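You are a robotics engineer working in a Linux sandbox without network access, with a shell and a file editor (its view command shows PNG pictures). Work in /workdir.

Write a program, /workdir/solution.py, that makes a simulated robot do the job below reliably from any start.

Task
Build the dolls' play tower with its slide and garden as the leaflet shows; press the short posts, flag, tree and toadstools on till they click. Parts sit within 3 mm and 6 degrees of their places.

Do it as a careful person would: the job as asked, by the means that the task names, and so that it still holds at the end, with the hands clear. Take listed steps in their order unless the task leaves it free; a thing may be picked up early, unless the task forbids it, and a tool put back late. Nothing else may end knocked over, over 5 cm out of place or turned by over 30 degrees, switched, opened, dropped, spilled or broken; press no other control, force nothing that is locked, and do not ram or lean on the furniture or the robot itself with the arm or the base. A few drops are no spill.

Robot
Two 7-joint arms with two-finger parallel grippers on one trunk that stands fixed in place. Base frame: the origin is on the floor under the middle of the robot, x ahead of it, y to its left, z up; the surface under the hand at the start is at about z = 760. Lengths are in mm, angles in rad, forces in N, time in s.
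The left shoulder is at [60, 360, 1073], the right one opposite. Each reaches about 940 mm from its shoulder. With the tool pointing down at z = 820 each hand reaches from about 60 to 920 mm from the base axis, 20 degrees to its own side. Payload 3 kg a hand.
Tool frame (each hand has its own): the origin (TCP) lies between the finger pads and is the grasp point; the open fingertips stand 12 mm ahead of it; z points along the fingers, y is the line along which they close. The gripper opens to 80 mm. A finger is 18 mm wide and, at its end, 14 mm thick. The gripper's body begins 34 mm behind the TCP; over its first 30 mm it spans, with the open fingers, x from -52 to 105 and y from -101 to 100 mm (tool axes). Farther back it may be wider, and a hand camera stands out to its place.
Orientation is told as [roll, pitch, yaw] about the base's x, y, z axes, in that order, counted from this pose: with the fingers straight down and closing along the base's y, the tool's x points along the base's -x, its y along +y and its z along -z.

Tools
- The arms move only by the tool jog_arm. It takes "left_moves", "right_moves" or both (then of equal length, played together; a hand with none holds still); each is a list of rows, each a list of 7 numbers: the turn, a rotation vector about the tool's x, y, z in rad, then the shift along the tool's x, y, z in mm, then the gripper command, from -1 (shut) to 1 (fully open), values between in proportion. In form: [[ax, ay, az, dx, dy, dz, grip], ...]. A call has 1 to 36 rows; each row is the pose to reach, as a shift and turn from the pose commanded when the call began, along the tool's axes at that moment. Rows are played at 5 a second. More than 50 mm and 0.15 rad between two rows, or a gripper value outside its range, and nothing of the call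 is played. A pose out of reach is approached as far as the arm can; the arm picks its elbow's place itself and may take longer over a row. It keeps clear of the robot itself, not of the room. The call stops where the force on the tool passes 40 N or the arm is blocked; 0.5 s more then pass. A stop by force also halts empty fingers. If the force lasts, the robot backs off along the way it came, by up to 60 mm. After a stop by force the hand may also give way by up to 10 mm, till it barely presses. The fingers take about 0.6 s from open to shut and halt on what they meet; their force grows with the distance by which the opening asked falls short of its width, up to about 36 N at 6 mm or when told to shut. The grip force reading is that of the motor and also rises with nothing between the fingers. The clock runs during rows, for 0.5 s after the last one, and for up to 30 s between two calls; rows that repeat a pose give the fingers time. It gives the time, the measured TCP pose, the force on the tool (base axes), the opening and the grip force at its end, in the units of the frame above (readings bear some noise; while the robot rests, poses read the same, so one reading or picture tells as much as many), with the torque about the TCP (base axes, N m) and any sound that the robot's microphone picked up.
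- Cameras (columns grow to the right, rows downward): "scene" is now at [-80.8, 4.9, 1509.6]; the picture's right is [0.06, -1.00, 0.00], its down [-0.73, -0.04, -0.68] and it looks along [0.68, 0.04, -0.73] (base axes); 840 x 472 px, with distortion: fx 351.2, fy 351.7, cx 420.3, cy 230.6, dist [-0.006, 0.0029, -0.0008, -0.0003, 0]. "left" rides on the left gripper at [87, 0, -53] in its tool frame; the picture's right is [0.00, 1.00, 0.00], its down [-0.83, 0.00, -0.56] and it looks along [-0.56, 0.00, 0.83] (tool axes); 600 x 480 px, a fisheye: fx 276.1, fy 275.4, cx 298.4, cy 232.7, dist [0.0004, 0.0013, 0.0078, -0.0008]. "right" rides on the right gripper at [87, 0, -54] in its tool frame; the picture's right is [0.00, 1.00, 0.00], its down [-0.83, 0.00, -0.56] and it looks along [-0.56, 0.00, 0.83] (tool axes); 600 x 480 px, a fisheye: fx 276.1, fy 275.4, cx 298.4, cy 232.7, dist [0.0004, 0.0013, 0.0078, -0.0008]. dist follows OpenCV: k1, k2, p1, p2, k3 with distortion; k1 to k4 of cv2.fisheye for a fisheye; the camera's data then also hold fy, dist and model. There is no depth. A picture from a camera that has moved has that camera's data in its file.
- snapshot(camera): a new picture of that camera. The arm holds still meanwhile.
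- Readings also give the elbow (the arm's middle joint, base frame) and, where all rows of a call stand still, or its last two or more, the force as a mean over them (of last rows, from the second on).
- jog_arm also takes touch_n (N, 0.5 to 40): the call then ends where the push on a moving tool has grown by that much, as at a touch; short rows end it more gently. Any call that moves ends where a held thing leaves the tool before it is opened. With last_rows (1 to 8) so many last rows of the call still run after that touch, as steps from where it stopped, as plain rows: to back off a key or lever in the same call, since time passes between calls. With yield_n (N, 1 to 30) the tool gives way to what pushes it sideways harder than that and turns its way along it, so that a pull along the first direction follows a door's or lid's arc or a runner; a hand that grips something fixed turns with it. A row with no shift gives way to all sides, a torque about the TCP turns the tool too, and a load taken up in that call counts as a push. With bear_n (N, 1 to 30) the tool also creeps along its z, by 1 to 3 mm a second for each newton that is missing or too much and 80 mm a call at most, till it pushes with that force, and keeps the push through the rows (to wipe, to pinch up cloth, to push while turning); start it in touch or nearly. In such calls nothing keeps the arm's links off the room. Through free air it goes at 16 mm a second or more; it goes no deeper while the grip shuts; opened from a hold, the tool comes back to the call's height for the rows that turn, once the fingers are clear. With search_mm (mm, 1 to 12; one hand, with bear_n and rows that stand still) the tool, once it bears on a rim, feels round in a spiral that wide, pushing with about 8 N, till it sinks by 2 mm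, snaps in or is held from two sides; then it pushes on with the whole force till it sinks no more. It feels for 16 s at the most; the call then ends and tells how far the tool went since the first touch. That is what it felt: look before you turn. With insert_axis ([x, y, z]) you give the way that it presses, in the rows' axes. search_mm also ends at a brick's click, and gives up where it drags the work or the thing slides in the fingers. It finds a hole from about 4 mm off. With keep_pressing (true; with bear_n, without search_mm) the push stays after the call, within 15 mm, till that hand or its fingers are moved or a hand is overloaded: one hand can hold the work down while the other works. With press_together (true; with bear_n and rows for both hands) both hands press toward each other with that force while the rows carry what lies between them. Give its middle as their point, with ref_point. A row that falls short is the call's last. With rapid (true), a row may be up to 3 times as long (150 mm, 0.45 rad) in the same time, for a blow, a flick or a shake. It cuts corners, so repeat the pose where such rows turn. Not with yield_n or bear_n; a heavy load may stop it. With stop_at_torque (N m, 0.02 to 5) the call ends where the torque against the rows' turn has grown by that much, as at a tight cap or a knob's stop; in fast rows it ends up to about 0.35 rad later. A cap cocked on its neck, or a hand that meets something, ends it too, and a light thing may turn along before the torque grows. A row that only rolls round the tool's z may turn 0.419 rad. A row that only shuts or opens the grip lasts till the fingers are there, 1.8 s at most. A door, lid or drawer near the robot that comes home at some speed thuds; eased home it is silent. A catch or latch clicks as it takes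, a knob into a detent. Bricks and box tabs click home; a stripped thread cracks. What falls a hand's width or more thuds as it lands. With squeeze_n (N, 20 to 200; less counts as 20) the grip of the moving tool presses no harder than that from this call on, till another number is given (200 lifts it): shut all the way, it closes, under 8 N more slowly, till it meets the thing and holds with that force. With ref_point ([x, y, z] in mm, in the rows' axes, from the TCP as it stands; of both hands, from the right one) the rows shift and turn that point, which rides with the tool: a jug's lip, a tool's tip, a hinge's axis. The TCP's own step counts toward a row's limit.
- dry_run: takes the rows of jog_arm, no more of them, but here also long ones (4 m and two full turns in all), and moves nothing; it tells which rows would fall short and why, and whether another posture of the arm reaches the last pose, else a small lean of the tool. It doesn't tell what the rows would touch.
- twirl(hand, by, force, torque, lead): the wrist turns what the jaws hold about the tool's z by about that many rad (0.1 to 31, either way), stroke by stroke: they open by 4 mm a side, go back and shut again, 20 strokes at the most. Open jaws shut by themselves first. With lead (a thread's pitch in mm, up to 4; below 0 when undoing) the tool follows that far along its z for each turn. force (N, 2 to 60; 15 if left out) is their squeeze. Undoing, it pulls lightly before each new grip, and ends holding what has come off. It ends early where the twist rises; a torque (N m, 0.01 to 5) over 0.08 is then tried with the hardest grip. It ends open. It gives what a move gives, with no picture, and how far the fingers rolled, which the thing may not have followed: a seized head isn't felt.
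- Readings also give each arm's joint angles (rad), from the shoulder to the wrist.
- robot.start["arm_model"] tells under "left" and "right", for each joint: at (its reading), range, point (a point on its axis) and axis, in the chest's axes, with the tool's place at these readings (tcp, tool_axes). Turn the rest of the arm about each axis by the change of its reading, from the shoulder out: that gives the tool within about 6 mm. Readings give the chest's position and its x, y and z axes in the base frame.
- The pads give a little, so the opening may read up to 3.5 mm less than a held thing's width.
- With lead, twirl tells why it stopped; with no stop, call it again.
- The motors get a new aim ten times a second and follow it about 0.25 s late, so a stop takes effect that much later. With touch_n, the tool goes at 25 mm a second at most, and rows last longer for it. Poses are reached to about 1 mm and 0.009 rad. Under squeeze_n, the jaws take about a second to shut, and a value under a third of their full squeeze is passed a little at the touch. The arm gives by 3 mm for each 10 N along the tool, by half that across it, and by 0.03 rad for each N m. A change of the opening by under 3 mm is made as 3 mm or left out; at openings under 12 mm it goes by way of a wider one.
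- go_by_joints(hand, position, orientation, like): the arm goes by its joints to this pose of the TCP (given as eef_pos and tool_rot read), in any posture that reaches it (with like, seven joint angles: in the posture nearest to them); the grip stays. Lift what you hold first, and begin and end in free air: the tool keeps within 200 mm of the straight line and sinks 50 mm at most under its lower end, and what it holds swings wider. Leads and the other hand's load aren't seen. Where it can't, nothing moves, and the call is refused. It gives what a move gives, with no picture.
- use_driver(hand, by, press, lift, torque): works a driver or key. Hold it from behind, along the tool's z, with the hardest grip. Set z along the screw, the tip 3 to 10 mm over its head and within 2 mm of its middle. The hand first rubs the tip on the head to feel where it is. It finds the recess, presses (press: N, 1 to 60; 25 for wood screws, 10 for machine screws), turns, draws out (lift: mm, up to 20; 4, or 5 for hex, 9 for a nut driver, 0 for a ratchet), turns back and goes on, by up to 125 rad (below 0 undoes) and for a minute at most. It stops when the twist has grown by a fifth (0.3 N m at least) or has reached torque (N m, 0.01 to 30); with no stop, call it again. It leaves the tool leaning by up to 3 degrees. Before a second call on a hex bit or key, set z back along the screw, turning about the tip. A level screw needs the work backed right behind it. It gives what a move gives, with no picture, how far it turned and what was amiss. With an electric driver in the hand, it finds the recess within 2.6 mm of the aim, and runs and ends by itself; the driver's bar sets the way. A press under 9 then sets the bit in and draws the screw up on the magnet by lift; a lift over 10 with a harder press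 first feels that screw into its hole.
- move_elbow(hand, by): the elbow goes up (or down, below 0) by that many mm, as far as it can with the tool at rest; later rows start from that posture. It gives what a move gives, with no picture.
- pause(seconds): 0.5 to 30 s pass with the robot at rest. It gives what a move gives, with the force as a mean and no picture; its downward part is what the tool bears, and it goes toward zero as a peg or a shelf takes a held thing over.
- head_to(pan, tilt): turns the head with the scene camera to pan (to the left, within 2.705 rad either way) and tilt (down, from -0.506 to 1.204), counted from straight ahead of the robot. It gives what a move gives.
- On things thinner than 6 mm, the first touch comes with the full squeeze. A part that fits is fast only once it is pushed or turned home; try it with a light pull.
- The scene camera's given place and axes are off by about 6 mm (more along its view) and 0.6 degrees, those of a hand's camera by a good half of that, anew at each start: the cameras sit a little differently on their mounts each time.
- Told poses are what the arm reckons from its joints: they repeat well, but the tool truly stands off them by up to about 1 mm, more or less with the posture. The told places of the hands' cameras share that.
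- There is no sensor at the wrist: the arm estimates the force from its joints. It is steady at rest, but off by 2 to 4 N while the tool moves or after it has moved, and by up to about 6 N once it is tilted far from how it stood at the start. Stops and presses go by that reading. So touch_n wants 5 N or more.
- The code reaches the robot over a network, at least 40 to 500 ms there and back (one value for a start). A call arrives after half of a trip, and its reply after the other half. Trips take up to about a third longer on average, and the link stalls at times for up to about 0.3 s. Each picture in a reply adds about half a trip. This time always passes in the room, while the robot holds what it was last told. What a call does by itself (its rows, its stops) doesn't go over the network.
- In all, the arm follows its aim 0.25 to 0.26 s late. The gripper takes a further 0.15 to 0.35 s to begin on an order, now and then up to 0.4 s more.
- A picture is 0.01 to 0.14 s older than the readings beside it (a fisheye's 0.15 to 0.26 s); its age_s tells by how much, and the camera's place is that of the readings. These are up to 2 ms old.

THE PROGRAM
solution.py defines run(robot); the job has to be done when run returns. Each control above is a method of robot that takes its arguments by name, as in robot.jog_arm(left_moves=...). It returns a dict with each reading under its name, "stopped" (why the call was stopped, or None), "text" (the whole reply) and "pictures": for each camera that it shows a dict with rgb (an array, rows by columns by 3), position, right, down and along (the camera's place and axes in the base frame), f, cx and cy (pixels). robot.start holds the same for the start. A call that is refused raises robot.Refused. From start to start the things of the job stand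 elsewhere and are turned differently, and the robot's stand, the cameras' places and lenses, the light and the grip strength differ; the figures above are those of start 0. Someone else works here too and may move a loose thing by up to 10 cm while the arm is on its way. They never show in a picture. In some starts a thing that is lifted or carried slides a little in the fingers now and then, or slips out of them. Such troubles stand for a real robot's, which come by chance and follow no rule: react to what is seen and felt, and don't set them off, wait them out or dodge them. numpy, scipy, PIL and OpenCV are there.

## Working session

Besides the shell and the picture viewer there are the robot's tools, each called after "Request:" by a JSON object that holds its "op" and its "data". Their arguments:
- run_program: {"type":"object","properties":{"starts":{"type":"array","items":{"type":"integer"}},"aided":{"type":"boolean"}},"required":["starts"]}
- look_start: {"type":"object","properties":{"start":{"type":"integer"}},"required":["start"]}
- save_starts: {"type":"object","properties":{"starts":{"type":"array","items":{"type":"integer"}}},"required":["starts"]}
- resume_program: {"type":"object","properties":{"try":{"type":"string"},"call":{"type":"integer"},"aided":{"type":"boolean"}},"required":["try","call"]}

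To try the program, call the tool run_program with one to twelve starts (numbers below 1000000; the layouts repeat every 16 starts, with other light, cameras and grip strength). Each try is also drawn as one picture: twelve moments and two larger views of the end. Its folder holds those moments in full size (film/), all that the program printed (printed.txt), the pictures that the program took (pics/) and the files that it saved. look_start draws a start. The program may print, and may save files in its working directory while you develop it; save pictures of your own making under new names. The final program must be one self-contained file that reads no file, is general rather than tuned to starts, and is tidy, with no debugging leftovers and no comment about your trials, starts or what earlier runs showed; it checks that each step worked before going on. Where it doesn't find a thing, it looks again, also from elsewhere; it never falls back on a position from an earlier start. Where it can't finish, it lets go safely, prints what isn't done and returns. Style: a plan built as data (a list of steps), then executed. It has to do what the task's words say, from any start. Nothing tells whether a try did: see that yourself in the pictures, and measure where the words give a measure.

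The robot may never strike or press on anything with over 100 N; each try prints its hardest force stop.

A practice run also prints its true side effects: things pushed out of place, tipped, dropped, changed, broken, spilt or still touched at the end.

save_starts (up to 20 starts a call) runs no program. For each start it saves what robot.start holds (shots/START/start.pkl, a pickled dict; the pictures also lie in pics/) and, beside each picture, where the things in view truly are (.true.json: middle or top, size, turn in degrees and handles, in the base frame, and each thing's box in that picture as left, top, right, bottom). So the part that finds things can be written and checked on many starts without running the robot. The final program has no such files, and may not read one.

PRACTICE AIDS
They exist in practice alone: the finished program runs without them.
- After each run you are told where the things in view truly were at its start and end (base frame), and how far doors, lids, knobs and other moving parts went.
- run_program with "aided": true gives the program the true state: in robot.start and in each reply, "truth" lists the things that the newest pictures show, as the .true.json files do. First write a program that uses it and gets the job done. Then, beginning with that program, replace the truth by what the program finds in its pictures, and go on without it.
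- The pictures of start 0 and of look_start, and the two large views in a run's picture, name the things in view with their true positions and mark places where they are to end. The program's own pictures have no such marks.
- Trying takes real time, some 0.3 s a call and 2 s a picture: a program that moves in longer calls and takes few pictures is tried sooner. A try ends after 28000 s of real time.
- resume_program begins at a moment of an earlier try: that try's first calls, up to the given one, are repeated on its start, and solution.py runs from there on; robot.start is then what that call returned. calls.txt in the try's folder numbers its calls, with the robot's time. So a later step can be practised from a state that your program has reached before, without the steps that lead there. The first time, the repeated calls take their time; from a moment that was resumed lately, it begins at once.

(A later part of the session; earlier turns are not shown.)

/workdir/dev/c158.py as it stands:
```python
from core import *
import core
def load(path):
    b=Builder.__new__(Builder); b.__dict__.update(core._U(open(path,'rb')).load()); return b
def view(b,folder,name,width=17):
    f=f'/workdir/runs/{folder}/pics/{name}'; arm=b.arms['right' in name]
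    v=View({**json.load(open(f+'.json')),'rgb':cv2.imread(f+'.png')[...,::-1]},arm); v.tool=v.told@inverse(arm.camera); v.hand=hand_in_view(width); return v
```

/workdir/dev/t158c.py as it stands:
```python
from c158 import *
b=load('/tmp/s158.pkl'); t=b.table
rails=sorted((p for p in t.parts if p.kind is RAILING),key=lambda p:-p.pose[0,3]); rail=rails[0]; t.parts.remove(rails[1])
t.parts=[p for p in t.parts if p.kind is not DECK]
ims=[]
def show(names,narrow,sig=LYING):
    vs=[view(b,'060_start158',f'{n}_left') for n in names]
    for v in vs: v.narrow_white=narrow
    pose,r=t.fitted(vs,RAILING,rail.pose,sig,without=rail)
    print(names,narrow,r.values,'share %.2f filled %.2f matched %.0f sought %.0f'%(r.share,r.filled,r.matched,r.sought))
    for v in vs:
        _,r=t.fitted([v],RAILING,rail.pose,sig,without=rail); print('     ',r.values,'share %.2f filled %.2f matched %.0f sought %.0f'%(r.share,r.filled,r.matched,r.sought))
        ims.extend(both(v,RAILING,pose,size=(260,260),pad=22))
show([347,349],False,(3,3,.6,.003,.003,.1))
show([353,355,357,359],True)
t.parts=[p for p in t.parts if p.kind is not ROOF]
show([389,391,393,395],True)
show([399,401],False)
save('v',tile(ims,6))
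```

```bash
cd /workdir && cat src/i_builder.py; sed -n 80,170p src/e_table.py; ls runs | tail -5; ls runs/060*; cat runs/060*/*158*/printed.txt
```

```text
# ---------------------------------------------------------------------------
# Carrying out the plan
# ---------------------------------------------------------------------------

DETOUR_COST = 3.5
ATTEMPTS = 16
REPAIRS = 2
OVERVIEWS = [(0, -10, 260), (75, 0, 260), (-85, 0, 260), (-170, 5, 260)]


class Stuck(Exception):
    """The job cannot go on."""


class Builder(Handler):
    """Chooses the moves for each step and sees them through."""

    def loose(self, kind=None):
        return [part for part in self.table.parts if not (part.step or part.lost) and kind in (None, part.kind)]

    def in_the_way(self, step):
        return [part for part in self.others() if part in self.loose() and self.table.blocks(part, step)]

    def next_step(self, kind):
        return next(step for step in self.open_steps() if step.kind is kind)

    def open_steps(self):
        return [step for step in PLAN if not any(part.step is step for part in self.table.parts)]

    def set_aside(self, part, bound, away_from=None):
        """The best move that stands a part where it can be taken to its seat later, or None."""
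        table, best, steps, step = self.table, None, self.open_steps(), self.next_step(part.kind)
        now, later = Planner(table, part), Planner(table, part, ahead=steps[:steps.index(step)])
        for cost, stand, depth in table.stands(part):
            if distance(stand, part.pose) < 15 or (away_from is not None and distance(stand, away_from) < 140):
                continue
            move = now.transfer(self.arms, part, stand, depth, bound - cost)
            onward = move and later.transfer(self.arms, Thing(part.kind, stand), table.seat(step), step.travel,
                                             bound - cost - move.cost)
            if onward:
                best = move
                best.cost = bound = cost + move.cost + onward.cost
        return best

    def forward(self, part, step, bound):
        """The best move that brings a part to its seat, or else to a stand on the way there, or None."""
        move = Planner(self.table, part).transfer(self.arms, part, self.table.seat(step), step.travel, bound)
        if move:
            move.step, bound = step, move.cost
        return bound > DETOUR_COST and self.set_aside(part, bound - DETOUR_COST) or move

    def make_way(self, part, step, bound):
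        """The best move that sets aside another part which is in the way of this one, alone or with a second, or None."""
        best, seat = None, self.table.seat(step)
        near = [other for other in self.loose()
                if other is not part and min(distance(other.pose, part.pose), distance(other.pose, seat)) < 140]
        aside = cache(lambda other: self.set_aside(other, bound, part.pose))
        for extra, size in ((0, 1), (3 * DETOUR_COST, 2)):
            for group in combinations(near, size):
                freed = Planner(self.table, part, *group).transfer(self.arms, part, seat, step.travel, bound - extra)
                if freed and all(map(aside, group)):
                    moves = sorted(map(aside, group), key=lambda move: move.cost)
                    cost = extra + freed.cost + sum(move.cost for move in moves)
                    if cost < bound:
                        best, bound = replace(moves[0], cost=cost), cost
        return best

    def lay_out(self, part, step):
        """The move that lays a part in the open, righted as far as may be and so that it can be taken on, or None."""
        planner = Planner(self.table, part)
        moves = list(islice(planner.lay_outs(self.arms, part), 8))
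        for move in moves:
            if self.forward(Thing(part.kind, self.table.settled(part.kind, move.put.part)), step, AWKWARD_COST):
                return move
        if moves:
            return moves[0]
        take = planner.grab(self.arms, part)
        if take:
            return Move(part, take, None, take.cost, 0.0)
        gaps = {other: part.kind.solid.gap(apply(inverse(part.pose) @ other.pose, other.kind.solid.surface)).min()
                for other in self.loose() if other is not part}
        neighbours = sorted((other for other in gaps if gaps[other] < 60), key=gaps.get)
        return next(filter(None, (self.set_aside(other, WORST_COST, part.pose) for other in neighbours)), None)

    def next_move(self, step):
        """The move that does the step, or one that leads up to it."""
        best, bound, parts = None, WORST_COST, self.in_the_way(step)
        for part in parts:
            if len(parts) > 1 or part.kind is not step.kind:
                move = self.set_aside(part, AWKWARD_COST, self.table.seat(step)) or self.lay_out(part, self.next_step(part.kind))
                if move:
                    return move
        parts = [part for part in parts if part.kind is step.kind] or self.loose(step.kind)
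        for plan, extra in ((self.forward, 0), (self.make_way, DETOUR_COST)):
            for part in parts:
                move = bound > extra and plan(part, step, bound - extra)
                if move:
                    best, bound = move, move.cost + (0 if move.step else DETOUR_COST)
        for part in parts:
            if bound > AWKWARD_COST and (not best or lean(part.pose) > 0.1 and not part.laid_out):
                best = self.lay_out(part, step) or best
        if not best:
            for part in parts:
                part.lost = True
            raise Trouble("no hand can bring the part to its place")
        return best

    def onward_move(self, step):
        """The move that brings the held part to its seat or else aside, in the grip that it has now, or None."""
        table, hold = self.table, self.hold
        part, best, bound = hold.part, None, WORST_COST
        goals = [(DETOUR_COST + 6 + cost, stand, depth, None) for cost, stand, depth in table.stands(part) if hold.setbacks < HOPELESS]
        if part.kind is step.kind and hold.setbacks < HOPELESS - 1 and not self.in_the_way(step):
            goals.insert(0, (0.0, table.seat(step), step.travel, step))
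        planner, grip = Planner(table, part), replace(hold.grip, tool=inverse(hold.inside))
        for cost, goal, travel, its_step in goals:
            put = planner.reach(hold.arm, grip, part.kind, goal, travel + LIFT, bound - cost)
            if put:
                bound = cost + put.cost
                best = Move(part, None, put, bound, travel, its_step)
        return best

    def find_lost(self, kind):
        """Looks once for each thing that has gone missing, and again for those that are needed now."""
        for thing in sorted(self.table.things, key=lambda thing: (thing.kind is not PLATE, thing.kind is not kind)):
            needed = thing.kind is PLATE or (thing.kind is kind and not self.loose(kind))
            while thing.lost and (thing.kind is PLATE or not self.hold) and thing.searches < (2 if needed else 1):
                self.find(thing)
        if self.table.plate.lost or not (self.hold or self.loose(kind)):
            raise Stuck(f"the {PLATE.name if self.table.plate.lost else kind.name} is not to be found")

    def advance(self, step):
        """Does the next thing that the step needs."""
        self.find_lost(step.kind)
        seated = [part for part in self.loose(step.kind) if self.table.sits(part, step)]
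        if self.hold:
            move = self.onward_move(step)
            trace("=>", move and move.step and move.step.name, move and round(move.cost, 1))
            self.place(move) if move else self.lay_down()
        elif not seated:
            move = self.next_move(step)
            trace("==", move.part.kind.name, move.step and move.step.name, move.take.arm.name, round(math.acos(-move.take.tool[2, 2]) / DEG), move.put and round(math.acos(-move.put.tool[2, 2]) / DEG), move.put and move.take.grip.pinch.point, round(move.cost, 1))
            self.pick(move.part, move.take) if move.put else self.snatch(move.part, move.take)
            self.lift()
            self.place(move) if move.put else self.lay_down()
        else:
            part = seated[0]
            for _ in range(2):
                if step.clicks and not part.clicked:
                    self.press_home(part, step)
            part.step, part.pose = step, aligned(part.kind, self.table.seat(step), part.pose)
        self.aim = None

    def carry_out(self, step):
        for _ in range(ATTEMPTS):
            if step not in self.open_steps():
                return
            try:
                self.advance(step)
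            except Trouble as trouble:
                print(f"{step.name}: {trouble}")
                trace("TROUBLE", trouble)
                with suppress(Trouble):
                    self.recover(trouble)
        if step in self.open_steps():
            raise Stuck(f"{step.name} did not work")

    def inspect(self):
        """Looks at the tower from all round and opens again the steps whose parts show out of place."""
        table = self.table
        middle = table.plate.middle + 70 * UP
        arm = self.nearest_arm(middle)
        views = self.look_round(arm, middle, OVERVIEWS)
        built = [part for part in table.parts if part.step]
        covered = [SANDPIT] + [part.step.host for part in built]
        with suppress(Changed):
            for part, sits in self.verdicts(views, [(part, part.step) for part in built if part.kind not in covered]).items():
                if not sits:
                    with suppress(Trouble):
                        self.check_seat(part, part.step, arm, views)

    def build(self):
        """Carries out the plan, going back to any step that an inspection opens again and that is still within reach."""
        for count, step in enumerate(PLAN, 1):
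            self.carry_out(step)
            for _ in range(REPAIRS * step.inspected):
                self.inspect()
                undone = [step for step in self.open_steps()
                          if step in PLAN[:count] and not (step.kind is RAILING and self.table.roofed)]
                if not undone:
                    break
                for again in undone:
                    self.carry_out(again)

    def finish(self):
        """Lets go of what is held and takes the hands clear."""
        with suppress(Trouble):
            if self.hold:
                self.lay_down()
        for arm in sorted(self.arms, key=lambda arm: -abs(arm.pose[1, 3])):
            with suppress(Trouble):
                self.park(arm)


def run(robot):
    builder = Builder(robot)
    try:
        builder.prepare()
        builder.build()
    except (Trouble, Stuck) as trouble:
        print(f"Stopped: {trouble}")
    builder.finish()
    undone = [step.name for step in builder.open_steps()]
    built = [part for part in builder.table.parts if part.step]
    undone += [f"{part.step.name} (no click)" for part in built if part.step.clicks and not part.clicked]
    undone += [f"{part.step.name} (sits turned)" for part in built if part.askew]
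    print(f"Not done: {', '.join(undone)}" if undone else "The play tower is built.")
        self.trays, self.parts = [], []
        self.clutter = np.zeros((0, 3), np.float32)
        self.bare_spots, self.holders = [], []

    @property
    def things(self):
        return self.parts + [self.plate] * (self.plate is not None)

    @property
    def roofed(self):
        """Whether the roof is on, which shades the railings and keeps the hands from them."""
        return any(part.step and part.kind is ROOF for part in self.parts)

    def missing(self, kind):
        return dict(KIT)[kind] - sum(part.kind is kind for part in self.parts)

    def level(self, pose):
        """The pose that lies flat on the table where the given one does."""
        return shift(*pose[:2, 3], self.height) @ turn(z=heading(pose))

    def floor(self, points):
        """The height of the table, tray or plate under the points."""
        heights = np.full(points.shape[:-1], self.height)
        for tray in self.trays:
            heights[tray.covers(points)] = self.height + TRAY_FLOOR
        if self.plate:
            heights[self.plate.covers(points)] = self.height + PLATE_TOP
        return heights

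    def settled(self, kind, pose):
        """The pose in which a kind comes to rest when it is let go at this one."""
        middle = apply(pose, kind.solid.middle)
        return shift(*middle[:2], self.floor(middle[None])[0]) @ kind.toppled(pose)

    def beyond_work(self, points):
        """How far the points lie beside or behind the trays and the plate, where other people's things stand."""
        bases = self.trays + [self.plate] * (self.plate is not None)
        if not bases:
            return np.full(points.shape[:-1], 200.0)
        gaps = np.min([base.outside(points) for base in bases], axis=0)
        front = min(apply(base.pose, base.kind.solid.corners)[:, 0].min() for base in bases)
        return np.minimum(gaps, points[..., 0] - front)

    def map_clutter(self, views):
        """Keeps the points near the work that stand on the table and through which no view shows a bare surface."""
        grid = level_grid(8.0)[:, :, None] + np.outer(self.height + np.arange(16, 270, 8.0), UP)
        beyond = self.beyond_work(grid[:, :, 0])
        nearby = (beyond > 8) & (beyond < 140)
        points = grid[nearby]
        hidden, bare = np.zeros(points.shape[:2]), np.zeros(points.shape[:2], bool)
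        for view in views:
            pixels = view.pixels(apply(inverse(view.pose), points))
            shown = sample(view.open_part, pixels) > 0.9
            clear = sample(cv2.blur(view.likely("bare"), (7, 7)), pixels) > 0.85
            bare |= shown & clear
            hidden += shown & ~clear
        filled = np.zeros(grid.shape[:3], bool)
        filled[nearby] = ~bare & (hidden >= 3)
        lumps = ndimage.label(ndimage.binary_dilation(filled), np.ones((3, 3, 3)))[0]
        self.clutter = grid[filled & np.isin(lumps, lumps[:, :, :3])].astype(np.float32)

    def map_bare_spots(self, views):
        """Keeps places in front of the work where the table is bare all round."""
        grid = level_grid(8.0) + UP * self.height
        votes, voters = 0, 0.5
        for view in views:
            pixels = view.pixels(apply(inverse(view.pose), grid))
            shown = sample(view.open_part, pixels) > 0.9
            votes, voters = votes + shown * sample(view.likely("white"), pixels), voters + shown
        bare = ndimage.binary_erosion(votes / voters > 0.6, np.ones((17, 17)), border_value=1)
        spots = grid[::7, ::7][bare[::7, ::7]]
        self.bare_spots = spots[(self.beyond_work(spots) < 0) & (np.abs(spots[:, 1]) < 330)]

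    def obstacles(self, without=(), ahead=()):
        """Points all over the things that the hand and its load must keep clear of, once the steps ahead are done."""
        clouds = [apply(thing.pose, thing.kind.solid.surface) for thing in self.parts if thing not in without]
        clouds += [apply(self.seat(step), step.kind.solid.surface) for step in ahead]
        if self.plate:
            clouds.append(apply(self.plate.pose, PLATE.solid.surface[PLATE.solid.surface[:, 2] > PLATE_TOP + 1]))
        clouds += [apply(tray.pose, TRAY_RIM.surface) for tray in self.trays]
        clouds += [apply(pose, kind.holder.surface) for kind, pose in self.holders]
        return np.vstack(clouds + [[0, 0, 0]]).astype(np.float32)

    def blockers(self, view, kind, pose, without=None):
        """The hand and the things that may hide a part of the kind at this pose, in the camera's frame."""
        to_camera = inverse(view.pose)
        target = apply(to_camera @ pose, kind.solid.middle)
        found = [(view.hand, to_camera @ view.tool)] + [(kind.screen, to_camera @ pose)] * (kind.screen is not None)
        for thing in self.parts:
            middle, radius = apply(to_camera, thing.middle), thing.kind.solid.radius
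            along = np.clip(middle @ unit(target), 0, np.linalg.norm(target))
060_start136
060_start138
060_start141
060_start143
060_start158
runs/060_start121:
calls.txt
film
film.png
pics
printed.txt
solution.py

runs/060_start123:
calls.txt
film
film.png
pics
printed.txt
solution.py

runs/060_start124:
calls.txt
film
film.png
pics
printed.txt
solution.py

runs/060_start136:
calls.txt
film
film.png
pics
printed.txt
solution.py

runs/060_start138:
calls.txt
film
film.png
pics
printed.txt
solution.py

runs/060_start141:
calls.txt
film
film.png
pics
printed.txt
solution.py

runs/060_start143:
calls.txt
film
film.png
pics
printed.txt
solution.py

runs/060_start158:
calls.txt
film
film.png
pics
printed.txt
solution.pycat: 'runs/060*/*158*/printed.txt': No such file or directory
```

```bash
cd /workdir && cat runs/060_start158/printed.txt; ls runs/060_start158/pics | grep png | tr '\n' ' '; cat dev/frompics.py; cat dev/core.py; cat dev/rec.py; sed -n 1,223p src/b_models.py | grep -n -i -A12 "rail" | head -120
```

```text
short post 4: not where it was: railing
railing 2: the railing does not show clearly
railing 2: no hand can bring the part to its place
railing 2: not where it was: railing
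railing 2: the fingers shut to 0.0 mm
railing 2: not where it was: railing
railing 2: the railing does not show clearly
railing 2: the fingers shut to 0.0 mm
railing 2: the railing does not show clearly
railing 2: the fingers shut to 0.0 mm
railing 2: the railing does not show clearly
railing 2: not where it was: railing
railing 2: no hand can bring the part to its place
railing 2: no hand can bring the part to its place
railing 2: no hand can bring the part to its place
railing 2: no hand can bring the part to its place
Stopped: railing 2 did not work
Not done: railing 2, tall post 1, tall post 2, tall post 3, tall post 4, roof, trunk, flag, toadstool 1, toadstool 2, crown
000_left.png 000_right.png 000_scene.png 002_right.png 004_left.png 008_right.png 012_left.png 015_left.png 017_left.png 020_left.png 022_left.png 025_left.png 027_left.png 033_right.png 035_right.png 038_right.png 040_right.png 043_right.png 046_right.png 049_right.png 051_right.png 054_right.png 056_right.png 060_left.png 063_left.png 065_left.png 068_left.png 072_right.png 075_right.png 081_right.png 083_right.png 085_right.png 090_right.png 092_right.png 095_right.png 1001_left.png 1003_left.png 1005_left.png 1007_left.png 1011_left.png 1013_left.png 1015_left.png 1017_left.png 1019_left.png 101_right.png 1021_left.png 1023_left.png 1025_left.png 1030_right.png 1032_right.png 1035_right.png 1037_right.png 103_right.png 1040_right.png 1042_right.png 1044_right.png 1046_right.png 1051_left.png 1054_left.png 1058_left.png 105_right.png 1062_left.png 1065_left.png 1067_left.png 1069_left.png 1071_left.png 1074_left.png 1076_left.png 1078_left.png 1080_left.png 1085_right.png 1087_right.png 1089_right.png 1091_right.png 1095_right.png 1097_right.png 1099_right.png 1101_right.png 1103_right.png 1105_right.png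 1107_right.png 1110_right.png 1114_right.png 1118_right.png 1120_right.png 1122_right.png 1125_right.png 1127_right.png 1129_right.png 1131_right.png 1133_right.png 1135_right.png 1137_right.png 1139_right.png 1143_left.png 1145_left.png 1147_left.png 1149_left.png 1152_left.png 1154_left.png 1156_left.png 1158_left.png 115_right.png 1161_left.png 1163_left.png 1168_left.png 1170_left.png 1172_left.png 1175_left.png 1177_left.png 1179_left.png 1181_left.png 1183_left.png 1185_left.png 1187_left.png 1189_left.png 118_right.png 1191_left.png 1193_left.png 1195_left.png 1197_left.png 1200_left.png 1202_left.png 1204_left.png 1206_left.png 1209_left.png 1211_left.png 1214_left.png 1216_left.png 1220_left.png 1222_left.png 1224_left.png 1226_left.png 1229_left.png 122_left.png 1231_left.png 1233_left.png 1235_left.png 1238_left.png 1240_left.png 1242_left.png 1244_left.png 1247_left.png 1249_left.png 124_left.png 1251_left.png 1253_left.png 1256_left.png 1258_left.png 1260_left.png 1262_left.png 1265_left.png 1267_left.png 1269_left.png 1271_left.png 1274_left.png 1276_left.png 1279_left.png 1281_left.png 1283_left.png 1285_left.png 1287_left.png 1289_left.png 1293_left.png 1295_left.png 1297_left.png 1299_left.png 1304_right.png 1308_right.png 1310_right.png 1313_right.png 1316_right.png 1318_right.png 131_left.png 1320_right.png 1322_right.png 1326_left.png 1329_left.png 1332_left.png 1335_left.png 1339_left.png 133_left.png 1341_left.png 1343_left.png 1345_left.png 1348_left.png 1350_left.png 1352_left.png 1354_left.png 1357_left.png 1359_left.png 135_left.png 1361_left.png 1363_left.png 1366_left.png 1368_left.png 1370_left.png 1372_left.png 1375_left.png 1377_left.png 1379_left.png 1381_left.png 1384_left.png 1386_left.png 1388_left.png 1390_left.png 1393_left.png 1395_left.png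 1398_left.png 1400_left.png 1403_left.png 1405_left.png 1407_left.png 1409_left.png 1412_left.png 1414_left.png 1416_left.png 1418_left.png 1421_left.png 1423_left.png 1425_left.png 1427_left.png 1430_left.png 1432_left.png 1434_left.png 1436_left.png 1439_left.png 1441_left.png 1443_left.png 1445_left.png 1448_left.png 1450_left.png 1452_left.png 1454_left.png 1458_left.png 1460_left.png 1462_left.png 1464_left.png 1467_left.png 1469_left.png 1471_left.png 1473_left.png 147_left.png 150_left.png 152_left.png 154_left.png 160_left.png 162_left.png 164_left.png 170_left.png 172_left.png 174_left.png 176_left.png 182_left.png 184_left.png 186_left.png 195_left.png 197_left.png 199_left.png 201_left.png 204_left.png 206_left.png 208_left.png 211_left.png 215_left.png 217_left.png 219_left.png 221_left.png 224_left.png 226_left.png 231_left.png 233_left.png 235_left.png 244_left.png 246_left.png 248_left.png 251_left.png 256_left.png 258_left.png 260_left.png 267_left.png 269_left.png 271_left.png 273_left.png 279_left.png 281_left.png 283_left.png 291_left.png 293_left.png 297_right.png 299_right.png 304_right.png 306_right.png 308_right.png 317_right.png 320_right.png 323_left.png 326_left.png 331_left.png 333_left.png 335_left.png 342_left.png 344_left.png 347_left.png 349_left.png 351_left.png 353_left.png 355_left.png 357_left.png 359_left.png 362_left.png 365_left.png 367_left.png 369_left.png 371_left.png 373_left.png 379_left.png 381_left.png 383_left.png 387_left.png 389_left.png 391_left.png 393_left.png 395_left.png 399_left.png 401_left.png 403_left.png 405_left.png 408_left.png 410_left.png 412_left.png 415_left.png 418_left.png 420_left.png 422_left.png 424_left.png 427_left.png 429_left.png 432_left.png 434_left.png 437_left.png 439_left.png 441_left.png 443_left.png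 446_left.png 448_left.png 451_left.png 453_left.png 456_left.png 458_left.png 460_left.png 462_left.png 465_left.png 467_left.png 470_left.png 472_left.png 475_left.png 477_left.png 479_left.png 481_left.png 485_right.png 487_right.png 490_right.png 492_right.png 495_right.png 497_right.png 499_right.png 501_right.png 504_right.png 506_right.png 508_right.png 511_right.png 514_right.png 516_right.png 518_right.png 520_right.png 523_right.png 525_right.png 527_right.png 529_right.png 534_left.png 536_left.png 538_left.png 540_left.png 543_left.png 545_left.png 547_left.png 549_left.png 551_left.png 553_left.png 555_left.png 558_left.png 561_left.png 563_left.png 565_left.png 567_left.png 572_right.png 574_right.png 576_right.png 578_right.png 582_right.png 584_right.png 586_right.png 588_right.png 590_right.png 592_right.png 595_right.png 597_right.png 601_left.png 603_left.png 605_left.png 608_left.png 611_left.png 613_left.png 615_left.png 618_left.png 621_left.png 623_left.png 625_left.png 627_left.png 629_left.png 631_left.png 633_left.png 636_left.png 638_left.png 640_left.png 642_left.png 644_left.png 651_left.png 653_left.png 655_left.png 657_left.png 659_left.png 661_left.png 663_left.png 666_left.png 668_left.png 671_left.png 673_left.png 675_left.png 677_left.png 679_left.png 682_left.png 684_left.png 686_left.png 688_left.png 691_left.png 693_left.png 695_left.png 699_left.png 702_left.png 704_left.png 706_left.png 708_left.png 711_left.png 713_left.png 715_left.png 717_left.png 720_left.png 722_left.png 724_left.png 726_left.png 729_left.png 731_left.png 733_left.png 735_left.png 738_left.png 740_left.png 742_left.png 744_left.png 747_left.png 749_left.png 751_left.png 753_left.png 756_left.png 758_left.png 760_left.png 762_left.png 765_left.png 767_left.png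 769_left.png 771_left.png 776_right.png 780_right.png 782_right.png 785_right.png 788_right.png 790_right.png 792_right.png 794_right.png 797_right.png 800_right.png 802_right.png 804_right.png 809_left.png 812_left.png 815_left.png 819_left.png 822_left.png 824_left.png 826_left.png 828_left.png 831_left.png 833_left.png 835_left.png 837_left.png 842_right.png 844_right.png 846_right.png 848_right.png 852_right.png 854_right.png 856_right.png 858_right.png 862_right.png 864_right.png 866_right.png 868_right.png 872_right.png 876_right.png 879_right.png 881_right.png 884_right.png 886_right.png 888_right.png 890_right.png 894_left.png 896_left.png 898_left.png 900_left.png 903_left.png 905_left.png 907_left.png 909_left.png 911_left.png 913_left.png 918_left.png 921_left.png 923_left.png 925_left.png 927_left.png 929_left.png 931_left.png 934_left.png 937_left.png 939_left.png 941_left.png 943_left.png 945_left.png 947_left.png 950_left.png 952_left.png 955_left.png 957_left.png 959_left.png 961_left.png 965_left.png 967_left.png 969_left.png 971_left.png 974_left.png 976_left.png 978_left.png 980_left.png 983_left.png 985_left.png 987_left.png 989_left.png 992_left.png 994_left.png 996_left.png 998_left.png from core import *
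def surveyed(folder,start):
    """replays the survey of a clean run from its pictures"""
    st=pickle.load(open(f'/workdir/shots/{start}/start.pkl','rb'))
    files=[f for f in sorted(glob.glob(f'/workdir/runs/{folder}/pics/*.json'),key=lambda f:int(os.path.basename(f).split('_')[0])) if not os.path.basename(f).startswith('000')]
    class R(FakeRobot):
        n=0
        def snapshot(s,camera):
            f=files[s.n]; s.n+=1; assert camera in f,(camera,f)
            return {'pictures':{camera:{**json.load(open(f)),'rgb':cv2.imread(f[:-4]+'png')[...,::-1]}}}
    r=R(st); b=Builder(r); views=[]
    def travel(arm,goal): arm.pose=goal
    b.travel=travel
    look=b.look
    def keep(arm): views.append(look(arm)); return views[-1]
    b.look=keep
    b.prepare(); return b,views,r
if __name__=='__main__':
    b,views,r=surveyed('053_start105',105)
    t=b.table; print(len(t.parts),len(t.clutter))
    m=b.next_move(PLAN[0]); print(m.part.kind.name,m.cost,m.take.cost,m.take.tool)
    P=Planner(t,m.part)
    for z in (0,-20,-45): print(z,P.room(m.take.arm,m.take.tool@shift(z=z),m.take.grip.opening,True))
    del b.travel,b.look
    for a in b.arms: a.robot=None
    save_state(b,'/tmp/s105.pkl')
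    ims=[]
    for v in views:
        if v.arm.name!='right': continue
        im=(np.clip(v.rgb,0,1)*255).astype(np.uint8).copy()
        c=t.clutter[(t.clutter[:,1]<-330)]
        for u in v.pixels(apply(inverse(v.pose),c)).astype(int):
            if 0<=u[0]<600 and 0<=u[1]<480: im[u[1],u[0]]=(0,255,0)
        ims.append(im[::-1,::-1])
    save('v',tile(ims[:2]+ims[-4:],3))
import glob,pickle,sys,os,json,time
for _f in sorted(glob.glob('/workdir/src/[a-y]_*.py')):
    exec(compile(open(_f).read(),_f,'exec'))
class FakeRobot:
    class Refused(Exception): pass
    def __init__(s,start): s.start=start
def save(name,rgb):
    if rgb.dtype!=np.uint8: rgb=(np.clip(rgb,0,1)*255).astype(np.uint8)
    cv2.imwrite('/workdir/pics/'+name+'.png',np.ascontiguousarray(rgb[...,::-1]))
def overlay(view,items,k=4,pad=14,size=None,flip=True,whole=False):
    """items: (shape, pose in camera frame)"""
    px=np.vstack([view.pixels(apply(T,s.outline(inverse(T)[:3,3],2000)[0])) for s,T in items]+[np.zeros((0,2))])
    px=px[(np.abs(px)<2000).all(1)]
    if whole or not len(px): lo=np.zeros(2);hi=view.size
    else: lo=np.maximum(px.min(0)-pad,0).astype(int); hi=np.minimum(px.max(0)+pad,view.size).astype(int)
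    if size:
        k=min(size[0]/(hi-lo)[0],size[1]/(hi-lo)[1]); c=(lo+hi)/2; W,H=size
    else:
        c=(lo+hi)/2; W,H=((hi-lo)*k).astype(int)
    M=np.array([[k,0,W/2-k*c[0]],[0,k,H/2-k*c[1]]])
    if flip: M=np.array([[-k,0,W/2+k*c[0]],[0,-k,H/2+k*c[1]]])
    im=(np.clip(cv2.warpAffine(view.rgb,M,(int(W),int(H)),flags=cv2.INTER_CUBIC),0,1)*255).astype(np.uint8)
    for u in px@M[:,:2].T+M[:,2]:
        cv2.circle(im,(int(round(u[0]*16)),int(round(u[1]*16))),14 if k>1.6 else 6,(255,255,0),-1,cv2.LINE_AA,4)
    return im
def ortho(view,cam,o,ex,ey,w,h,res=5,step=10,grid=True):
    u=(np.arange(int(w*res))+.5)/res-w/2; v=h/2-(np.arange(int(h*res))+.5)/res
    P=np.asarray(o,float)+u[None,:,None]*np.asarray(ex,float)+v[:,None,None]*np.asarray(ey,float)
    im=(np.clip(cv2.remap(view.rgb,view.pixels(apply(inverse(cam),P)).astype(np.float32),None,cv2.INTER_CUBIC),0,1)*255).astype(np.uint8)
    if grid:
      for k in range(-60,61):
        x=int(round((k*step+w/2)*res-.5)); y=int(round((h/2-k*step)*res-.5))
        if 0<=x<im.shape[1]:
            im[::4,x]=(255,255,255) if k else (0,0,255); cv2.putText(im,str(k*step),(x+2,12),0,.4,(0,0,0),1)
        if 0<=y<im.shape[0]:
            im[y,::4]=(255,255,255) if k else (0,0,255); cv2.putText(im,str(k*step),(2,y-2),0,.4,(0,0,0),1)
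    return im
def tile(ims,cols):
    H=max(i.shape[0] for i in ims); W=max(i.shape[1] for i in ims)
    ims=[np.pad(i,((0,H-i.shape[0]),(0,W-i.shape[1]),(0,0))) for i in ims]
    ims+= [np.zeros_like(ims[0])]*(-len(ims)%cols)
    return np.vstack([np.hstack(ims[i:i+cols]) for i in range(0,len(ims),cols)])
def truth(s):
    T={}
    for c in ['scene','left','right']:
        for t in json.load(open(f'/workdir/shots/{s}/pics/000_{c}.true.json'))['things']:
            T[(t['name'],tuple(t['centre']))]=t
    o={}
    for t in T.values(): o.setdefault(t['name'],[]).append(t)
    return o
np.set_printoptions(precision=2,suppress=True,linewidth=160)
class Replay:
    class Refused(Exception): pass
    class End(BaseException): pass
    def __init__(s,folder,stop=None):
        f=glob.glob(f'/workdir/runs/{folder}/rec.pkl')[0]
        s.start,s.log=pickle.load(open(f,'rb')); s.n=0; s.stop=stop
    def __getattr__(s,name):
        def call(**kw):
            if s.n>=len(s.log) or s.n==s.stop: raise s.End()
            nm,k,rep=s.log[s.n]; s.n+=1
            if nm!=name: print('replay diverged at',s.n,nm,name); raise s.End()
            if isinstance(rep,tuple): raise s.Refused(rep[1])
            rep=dict(rep)
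            if rep.get('pictures'): rep['pictures']={c:{**p,'rgb':cv2.imdecode(p['rgb'],1)} for c,p in rep['pictures'].items()}
            return rep
        return call
class _U(pickle.Unpickler):
    def persistent_load(s,p):
        K={k.name:k for k in [k for k,_ in KIT]+[TRAY,PLATE]}
        return {'kind':lambda n:K[n],'step':lambda n:[x for x in PLAN if x.name==n][0],'robot':lambda n:None,'cls':lambda n:globals()[n]}[p[0]](p[1])
@cache
def _wb(folder): return {a:white_balance(p) for a,p in Replay(folder).start['pictures'].items()}
def state(folder,n,robot=None):
    b=Builder.__new__(Builder); b.__dict__.update(_U(open(glob.glob(f'/workdir/runs/{folder}/state_{n}.pkl')[0],'rb')).load())
    for a in b.arms:
        a.robot=robot
        if not hasattr(a,'white_balance'): a.white_balance=_wb(folder)[a.name]
    return b
def trace(*a): print(*a)
def tilt_of(g): return round(math.degrees(math.atan2(g.tool[2,0],-g.tool[2,2])))
def replay(folder,n,stop,show=None):
    """runs the builder on recorded replies from state n up to call stop; gives builder and the views with snapshots of hold/table"""
    R=Replay(folder); base=0
    if R.start.get('clock',1)>0.5: base=min(int(f.split('state_')[1][:-4]) for f in glob.glob(f'/workdir/runs/{folder}/state_*.pkl'))
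    R.n=n-base; R.stop=stop-base; b=state(folder,n,R); seen={}; _l=Arm.look; _p=Arm.play; last=[None]
    def note():
        if last[0]:
            k,v=last[0]; seen[k]=(v,[(t.kind,t.pose.copy()) for t in b.table.things]); last[0]=None
    def look(self):
        note(); v=_l(self); last[0]=(R.n+base,v); return v
    def play(self,*a,**k):
        note(); return _p(self,*a,**k)
    Arm.look=look; Arm.play=play
    try:
        for st in b.open_steps(): b.carry_out(st)
    except R.End: pass
    except Trouble as e: print('Trouble',e)
    finally: note(); Arm.look=_l; Arm.play=_p
    return b,seen
def shown(seen,k,names,size=(420,420),also=(),pad=25):
    v,things=seen[k]; cam=inverse(v.pose)
    c=[(np.linalg.norm(p[:3,3]-v.tool[:3,3]),kd,p) for kd,p in things if kd.name in names]
    _,kd,p=min(c,key=lambda x:x[0])
    return overlay(v,[(kd.looks[0][0],cam@p)]+[(sh,cam@things[-1][1]) for sh in also],size=size,pad=pad)
def views_of(folder,calls,n=None):
    """the recorded views at these calls, with the builder of the last state before the first"""
    ns=sorted(int(f.split('state_')[1][:-4]) for f in glob.glob(f'/workdir/runs/{folder}/state_*.pkl'))
    b=state(folder,n or max([k for k in ns if k<=calls[0]] or ns[:1])); R=Replay(folder); base=ns[0] if R.start.get('clock',1)>0.5 else 0; out=[]
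    for c in calls:
        while R.log[c-1-base][0]!='snapshot': c+=1
        nm,k,rep=R.log[c-1-base]; arm=[a for a in b.arms if a.name==k['camera']][0]; p=rep['pictures'][arm.name]
        w=next((r[arm.name+'_width'] for _,_,r in R.log[c-1-base::-1] if arm.name+'_width' in r),80.)
        v=View({**p,'rgb':cv2.imdecode(p['rgb'],1)},arm); v.tool=v.told@inverse(arm.camera); v.hand=hand_in_view(w); out.append(v)
    return b,out
def both(v,kind,pose,size=(330,330),pad=30):
    import copy
    it=[(kind.looks[0][0],inverse(v.pose)@pose)]; w=copy.copy(v); w.rgb=np.repeat(v.likely(kind.colour)[...,None],3,2)*.7
    return [overlay(v,it,size=size,pad=pad),overlay(w,it,size=size,pad=pad)]
class _P(pickle.Pickler):
    def persistent_id(s,o):
        if isinstance(o,Kind): return ('kind',o.name)
        if isinstance(o,Step): return ('step',o.name)
        if isinstance(o,Replay): return ('robot',0)
        if isinstance(o,type) and globals().get(o.__name__) is o and o.__module__==Kind.__module__: return ('cls',o.__name__)
def save_state(b,path):
    for a in b.arms: a.reply={k:v for k,v in a.reply.items() if k!='pictures'}
    with open(path,'wb') as f: _P(f).dump(b.__dict__)
# dev only: records replies for replay, saves the state at each step for resuming
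import pickle as _pk, traceback as _tb, time as _tm, os as _os, json as _js
np.set_printoptions(precision=2,suppress=True,linewidth=200)
_R=[None]
_LOG=open('trace.txt','w')
def trace(*a): print(f'[{_R[0].base+len(_R[0].log)}]' if _R[0] else '',*a,file=_LOG,flush=True)
class _Rec:
    def __init__(s,r): s._r=r; s.start=r.start; s.Refused=r.Refused; s.log=[]; s.base=0
    def __getattr__(s,name):
        f=getattr(s._r,name)
        def call(**kw):
            try: rep=f(**kw)
            except s.Refused as e:
                s.log.append((name,kw,('refused',str(e)))); trace('REFUSED',name,e); raise
            d=dict(rep)
            if d.get('pictures'): d['pictures']={c:{**p,'rgb':cv2.imencode('.jpg',np.asarray(p['rgb']),[1,98,cv2.IMWRITE_JPEG_SAMPLING_FACTOR,cv2.IMWRITE_JPEG_SAMPLING_FACTOR_444])[1]} for c,p in d['pictures'].items()}
            s.log.append((name,kw,d)); return rep
        return call
_KINDS={k.name:k for k in [k for k,_ in KIT]+[TRAY,PLATE]}
class _P(_pk.Pickler):
    def persistent_id(s,o):
        if isinstance(o,Kind): return ('kind',o.name)
        if isinstance(o,Step) and any(o is x for x in PLAN): return ('step',o.name)
        if isinstance(o,_Rec): return ('robot',0)
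        if isinstance(o,type) and globals().get(o.__name__) is o and o.__module__==Kind.__module__: return ('cls',o.__name__)
class _U(_pk.Unpickler):
    def persistent_load(s,p):
        return {'kind':lambda n:_KINDS[n],'step':lambda n:[x for x in PLAN if x.name==n][0],'robot':lambda n:_R[0],'cls':lambda n:globals()[n]}[p[0]](p[1])
_run=run; _carry=Builder.carry_out
_CFG=_js.load(open('/workdir/dev/cfg.json'))
class _Stop(BaseException): pass
def _saving(self,step,*a):
    n=_R[0].base+len(_R[0].log)
    if step.name==_CFG.get('until'): raise _Stop()
    with open(f'state_{n}.pkl','wb') as f: _P(f).dump(self.__dict__)
    trace('state',step.name); return _carry(self,step,*a)
Builder.carry_out=_saving
def run(robot):
    r=_R[0]=_Rec(robot); t=_tm.time()
    try:
        if robot.start.get('clock',1)>0.5 and _CFG.get('state'):
            r.base=int(_CFG['state'].split('state_')[1].split('.')[0])
            def init(self,robot):
                self.__dict__.update(_U(open(_CFG['state'],'rb')).load())
                for a in self.arms:
                    a.robot=robot
                    if a.name+'_eef_pos' in robot.start: a._read(robot.start)
            Builder.__init__=init; Builder.prepare=lambda self:_CFG.get("inspect") and self.inspect()
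            def skipping(self,step,*a):
                if not any(p.step is step for p in self.table.parts): return _saving(self,step,*a)
            Builder.carry_out=skipping
            if _CFG.get('skip_inspect'): Builder.inspect=lambda self:None
        _run(r)
    except _Stop: pass
    except Exception as e: trace(_tb.format_exc()); print(repr(e))
    finally:
        _pk.dump((robot.start,r.log),open('rec.pkl','wb')); print('calls',len(r.log),'real s',round(_tm.time()-t),'cpu s',round(_tm.process_time()))
114:RAILING = Kind(
115:    "railing", "bright",
116-    [box((-13.5, 13.5), (-3, 3), (0, 8)), box((-28, 28), (-3, 3), (8, 15)), box((-28, 28), (-3, 3), (29.5, 35))]
117-    + [panel([(x - 4.5, 15), (x + 4.5, 15), (x + 4.5, 38.5), (x + 2.2, 42.5), (x - 2.2, 42.5), (x - 4.5, 38.5)], (-3, 3))
118-       for x in (-23.5, -7.9, 7.9, 23.5)],
119-    2, [Pinch((x, 0, 33), 6, backs=(3, 8, 11), cost=abs(x) / 2, cant=8) for x in (0, -21, 21)]
120-    + [Pinch((0, 0, 30), 56, yaws=(90,), backs=(4, 10.5), cost=8),
121-       Pinch((0, 0, 31), 56, yaws=(90,), backs=(12.3,), cost=8, tilts=(45, 75), corner=6.5)],
122-    holder=Shape([box((-19, 19), (-7, 7), (-1, 8))], 3), raised=1, pale=True)
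123-# Strips up one face at either end, and how it stands with the corner of its tab caught on the slot's rim at that end.
124:RAILING_ENDS = np.array([box(side * np.arange(19, 26, 2), (3,), np.arange(5, 17.1, 0.5)) for side in (-1, 1)])
125:RAILING_PERCHES = [shift(-25 * side, 0, 8) @ turn(y=-0.19 * side) @ shift(28 * side, 0, -8) for side in (-1, 1)]
126-
127-ROOF = Kind(
128-    "roof", "teal",
129-    [np.vstack([box((-56.3, 56.3), (-56.3, 56.3), (9, 12.5)), box((-10.5, 10.5), (-10.5, 10.5), (38,))]), rod(10.7, 38, 50.5),
130-     turned([(3.8, 50.5), (3.8, 58.5), (2.9, 59.5)])] + [rod(10.2, 0, 9, *at) for at in CORNERS],
131-    4, [Pinch((0, 0, 45), 20, yaws=range(0, 90, 15), backs=(7.5, 10))])
132-
133-TRUNK = Kind(
134-    "trunk", "brown",
135-    [turned([(3.7, 0), (5, 1.3), (5, 11.2)]), turned([(9.5, 11.2), (7.5, 17.5)]), turned([(7.5, 17.5), (7, 51)]),
136-     turned([(7, 51), (7.6, 57)]), turned([(3.9, 57), (3.9, 64.7), (3, 65.7)])],
137-    0, [Pinch((0, 0, 42), 15, backs=(3, 10.5))] + [Pinch((0, 0, z), 14.5, backs=(8, 10.5), cost=1, tilts=FALLEN) for z in (48, 28)],
--
181:       (TOADSTOOL, 2), (TRUNK, 1), (FLAG, 1), (RAILING, 2)]
182-
183-
184-# ---------------------------------------------------------------------------
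185-# The plan: the leaflet's steps in their order
186-# ---------------------------------------------------------------------------
187-
188-@dataclass(eq=False)
189-class Step:
190-    """One part goes to its seat, straight down."""
191-    name: str
192-    kind: Kind
193-    seat: np.ndarray          # in the plate's frame
--
213:    Step("railing 1", RAILING, TOWER @ shift(0, -SLOT, 66), 8, DECK),
214:    Step("railing 2", RAILING, TOWER @ shift(0, SLOT, 66), 8, DECK, inspected=True),
215-    *[Step(f"tall post {k + 1}", TALL_POST, shift(*at, 73.6), 14.3, SHORT_POST) for k, at in enumerate(POST_SOCKETS)],
216-    Step("roof", ROOF, TOWER @ shift(z=154.6), 8, TALL_POST, sways=True),
217-    Step("trunk", TRUNK, shift(*TREE_SOCKET, 8.7), 11.5, clicks=True),
218-    Step("flag", FLAG, TOWER @ shift(z=205.5), 8.5, ROOF, clicks=True, sways=True),
219-    *[Step(f"toadstool {k + 1}", TOADSTOOL, shift(*at, 8), 9.5, clicks=True) for k, at in enumerate(TOADSTOOL_PINS)],
220-    Step("crown", CROWN, shift(*TREE_SOCKET, 65.7), 9, TRUNK, clicks=True, inspected=True),
221-]
222-
223-
```

```bash
cd /workdir && python dev/t158c.py; ls dev; nproc
```

```text
[347, 349] False [ 1.18 -1.05  0.09  0.   -0.    0.04] share 0.32 filled 0.75 matched 137 sought 503
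      [ 1.03 -2.22  0.06  0.   -0.   -0.  ] share 0.42 filled 0.80 matched 78 sought 219
      [ 1.62 -1.38  0.18  0.   -0.    0.05] share 0.28 filled 0.77 matched 65 sought 280
[353, 355, 357, 359] True [-1.   -1.91 -0.02  0.    0.    0.08] share 0.54 filled 0.89 matched 543 sought 1035
      [ 0.07 -2.75  0.18 -0.   -0.    0.09] share 0.69 filled 0.83 matched 181 sought 266
      [-0.45  0.15  0.   -0.    0.    0.01] share 0.45 filled 0.85 matched 157 sought 378
      [-1.1  -2.04  0.17  0.   -0.    0.11] share 0.75 filled 0.91 matched 249 sought 335
      [-0.55 -1.04 -0.03 -0.    0.    0.11] share 0.97 filled 1.00 matched 279 sought 288
[389, 391, 393, 395] True [-1.44 -1.56  0.22  0.    0.    0.1 ] share 0.62 filled 0.81 matched 757 sought 1253
      [ 0.75 -1.71 -0.06 -0.    0.    0.1 ] share 0.37 filled 0.58 matched 95 sought 266
      [ 0.94 -0.16  0.04 -0.    0.   -0.  ] share 0.55 filled 0.85 matched 118 sought 278
      [-1.39 -1.88  0.15  0.    0.    0.1 ] share 0.72 filled 0.83 matched 241 sought 336
      [-1.74 -1.48  0.01  0.   -0.    0.1 ] share 0.96 filled 0.97 matched 383 sought 414
[399, 401] False [ 0.89 -2.71 -0.02  0.   -0.    0.09] share 0.55 filled 0.87 matched 219 sought 435
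      [ 0.42 -2.8   0.01 -0.   -0.    0.11] share 0.58 filled 0.91 matched 123 sought 230
      [ 0.47 -1.39  0.03  0.    0.    0.01] share 0.56 filled 0.85 matched 93 sought 197
__pycache__
again.py
c158.py
cal1.py
cal6_left.pkl
cal6_right.pkl
cfg.json
chk.py
clean.py
col1.py
col2.py
col3.py
colstat.py
core.py
drop.py
ds.py
dset.py
e1.py
e100.py
e101.py
e102.py
e103.py
e104.py
e2.py
e3.py
e4.py
e5.py
e52.py
e53.py
e54.py
e56.py
ed.py
elb.py
elb2.py
ends.py
ev.py
ev2.py
ev3.py
exp.py
exp2.py
fall.py
fore.py
frompics.py
lib.py
mk69.py
mk69b.py
o1.txt
o2.txt
pics.py
r2.py
r3.py
r4.py
r5.py
rec.py
refine.py
show.sh
sideview.py
st
synth.py
t1.py
t10.py
t100.py
t101.py
t102.py
t103.py
t104.py
t105.py
t105b.py
t105c.py
t106.py
t107.py
t108.py
t11.py
t12.py
t13.py
t14.py
t15.py
t158.py
t158b.py
t158c.py
t16.py
t17.py
t18.py
t19.py
t2.py
t20.py
t21.py
t22.py
t23.py
t24.py
t25.py
t26.py
t27.py
t28.py
t29.py
t3.py
t30.py
t31.py
t4.py
t40.py
t41.py
t42.py
t43.py
t44.py
t45.py
t46.py
t47.py
t48.py
t5.py
t50.py
t51.py
t52.py
t53.py
t6.py
t60.py
t61.py
t62.py
t63.py
t64.py
t65.py
t66.py
t67.py
t68.py
t69.py
t7.py
t70.py
t71.py
t72.py
t73.py
t8.py
t80.py
t81.py
t82.py
t83.py
t84.py
t85.py
t86.py
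t87.py
t88.py
t89.py
t9.py
t90.py
t91.py
t92.py
t93.py
t94.py
t95.py
t96.py
t97.py
t98.py
t99.py
t_rail.py
t_rail2.py
tflag.py
tflag10.py
tflag11.py
tflag2.py
tflag3.py
tflag4.py
tflag5.py
tflag6.py
tflag7.py
tflag8.py
tflag9.py
tr.py
twist.py
unused.py
x1.py
x2.py
x_survey.py
zs.py
2
```

```bash
cd /workdir && sed -n '1,5p;340,362p' runs/060_start158/calls.txt | cut -c1-330; sed -n 170,182p src/e_table.py; cat dev/again.py | head -40; ls runs/*/rec.pkl | wc -l; df -h /workdir | tail -1
```

```text
1 2.0 s jog_arm
2 2.1 s snapshot
3 4.8 s jog_arm
4 5.0 s snapshot
5 7.9 s jog_arm
340 763.8 s snapshot
341 765.6 s jog_arm
342 767.1 s jog_arm
343 769.9 s jog_arm
344 770.0 s snapshot
345 780.7 s jog_arm
346 780.8 s snapshot
347 784.3 s jog_arm
348 784.4 s snapshot
349 788.8 s jog_arm
350 788.9 s snapshot
351 793.0 s jog_arm
352 793.1 s snapshot
353 805.6 s jog_arm
354 807.2 s jog_arm
355 807.4 s snapshot
356 811.3 s jog_arm
357 811.4 s snapshot
358 815.8 s jog_arm
359 815.9 s snapshot
360 820.2 s jog_arm
361 820.4 s snapshot
362 836.3 s jog_arm
            along = np.clip(middle @ unit(target), 0, np.linalg.norm(target))
            if thing is not without and np.linalg.norm(middle - along * unit(target)) < radius + kind.solid.radius:
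                found.append((thing.kind.solid, to_camera @ thing.pose))
        return found

    def sights(self, views, kind, pose, without=None):
        """What there is to fit of a kind at about this pose; the posts that are fast in the plate count as a part of it."""
        looks = [(shape, colour, without) for shape, colour in kind.looks]
        if kind is PLATE:
            looks.append((PLATE_HOLES, "dark", None))
            looks += [(part.step.shape, part.kind.colour, part) for part in self.parts if part.step and part.kind is SHORT_POST]
        return [(view, shape, colour, self.blockers(view, kind, pose, itself)) for view in views for shape, colour, itself in looks]

import pickle, json, time
CFG=json.load(open('/workdir/dev/cfg.json'))
def run(robot):
    start,log=pickle.load(open(CFG['rec'],'rb'))
    def show(c,nm,rep):
        out=[]
        for t in rep.get('truth') or []:
            if isinstance(t,dict) and any(k in t.get('name','') for k in CFG['names']):
                out.append({k:v for k,v in t.items() if k in ('name','centre','turn','size','tilt')})
        print(c,nm,round(rep.get('clock',0),1),out,rep.get('heard'))
    print(str(robot.start.get('truth'))[:600])
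    for c in range(CFG['first'],CFG['last']+1):
        nm,k,_=log[c-1]
        rep=robot.pause(seconds=0.5) if nm=='snapshot' and c not in CFG.get('snap',[]) else getattr(robot,nm)(**k)
        show(c,nm,rep)
95
/dev/vda        252G  9.8G   72G  13% /
```

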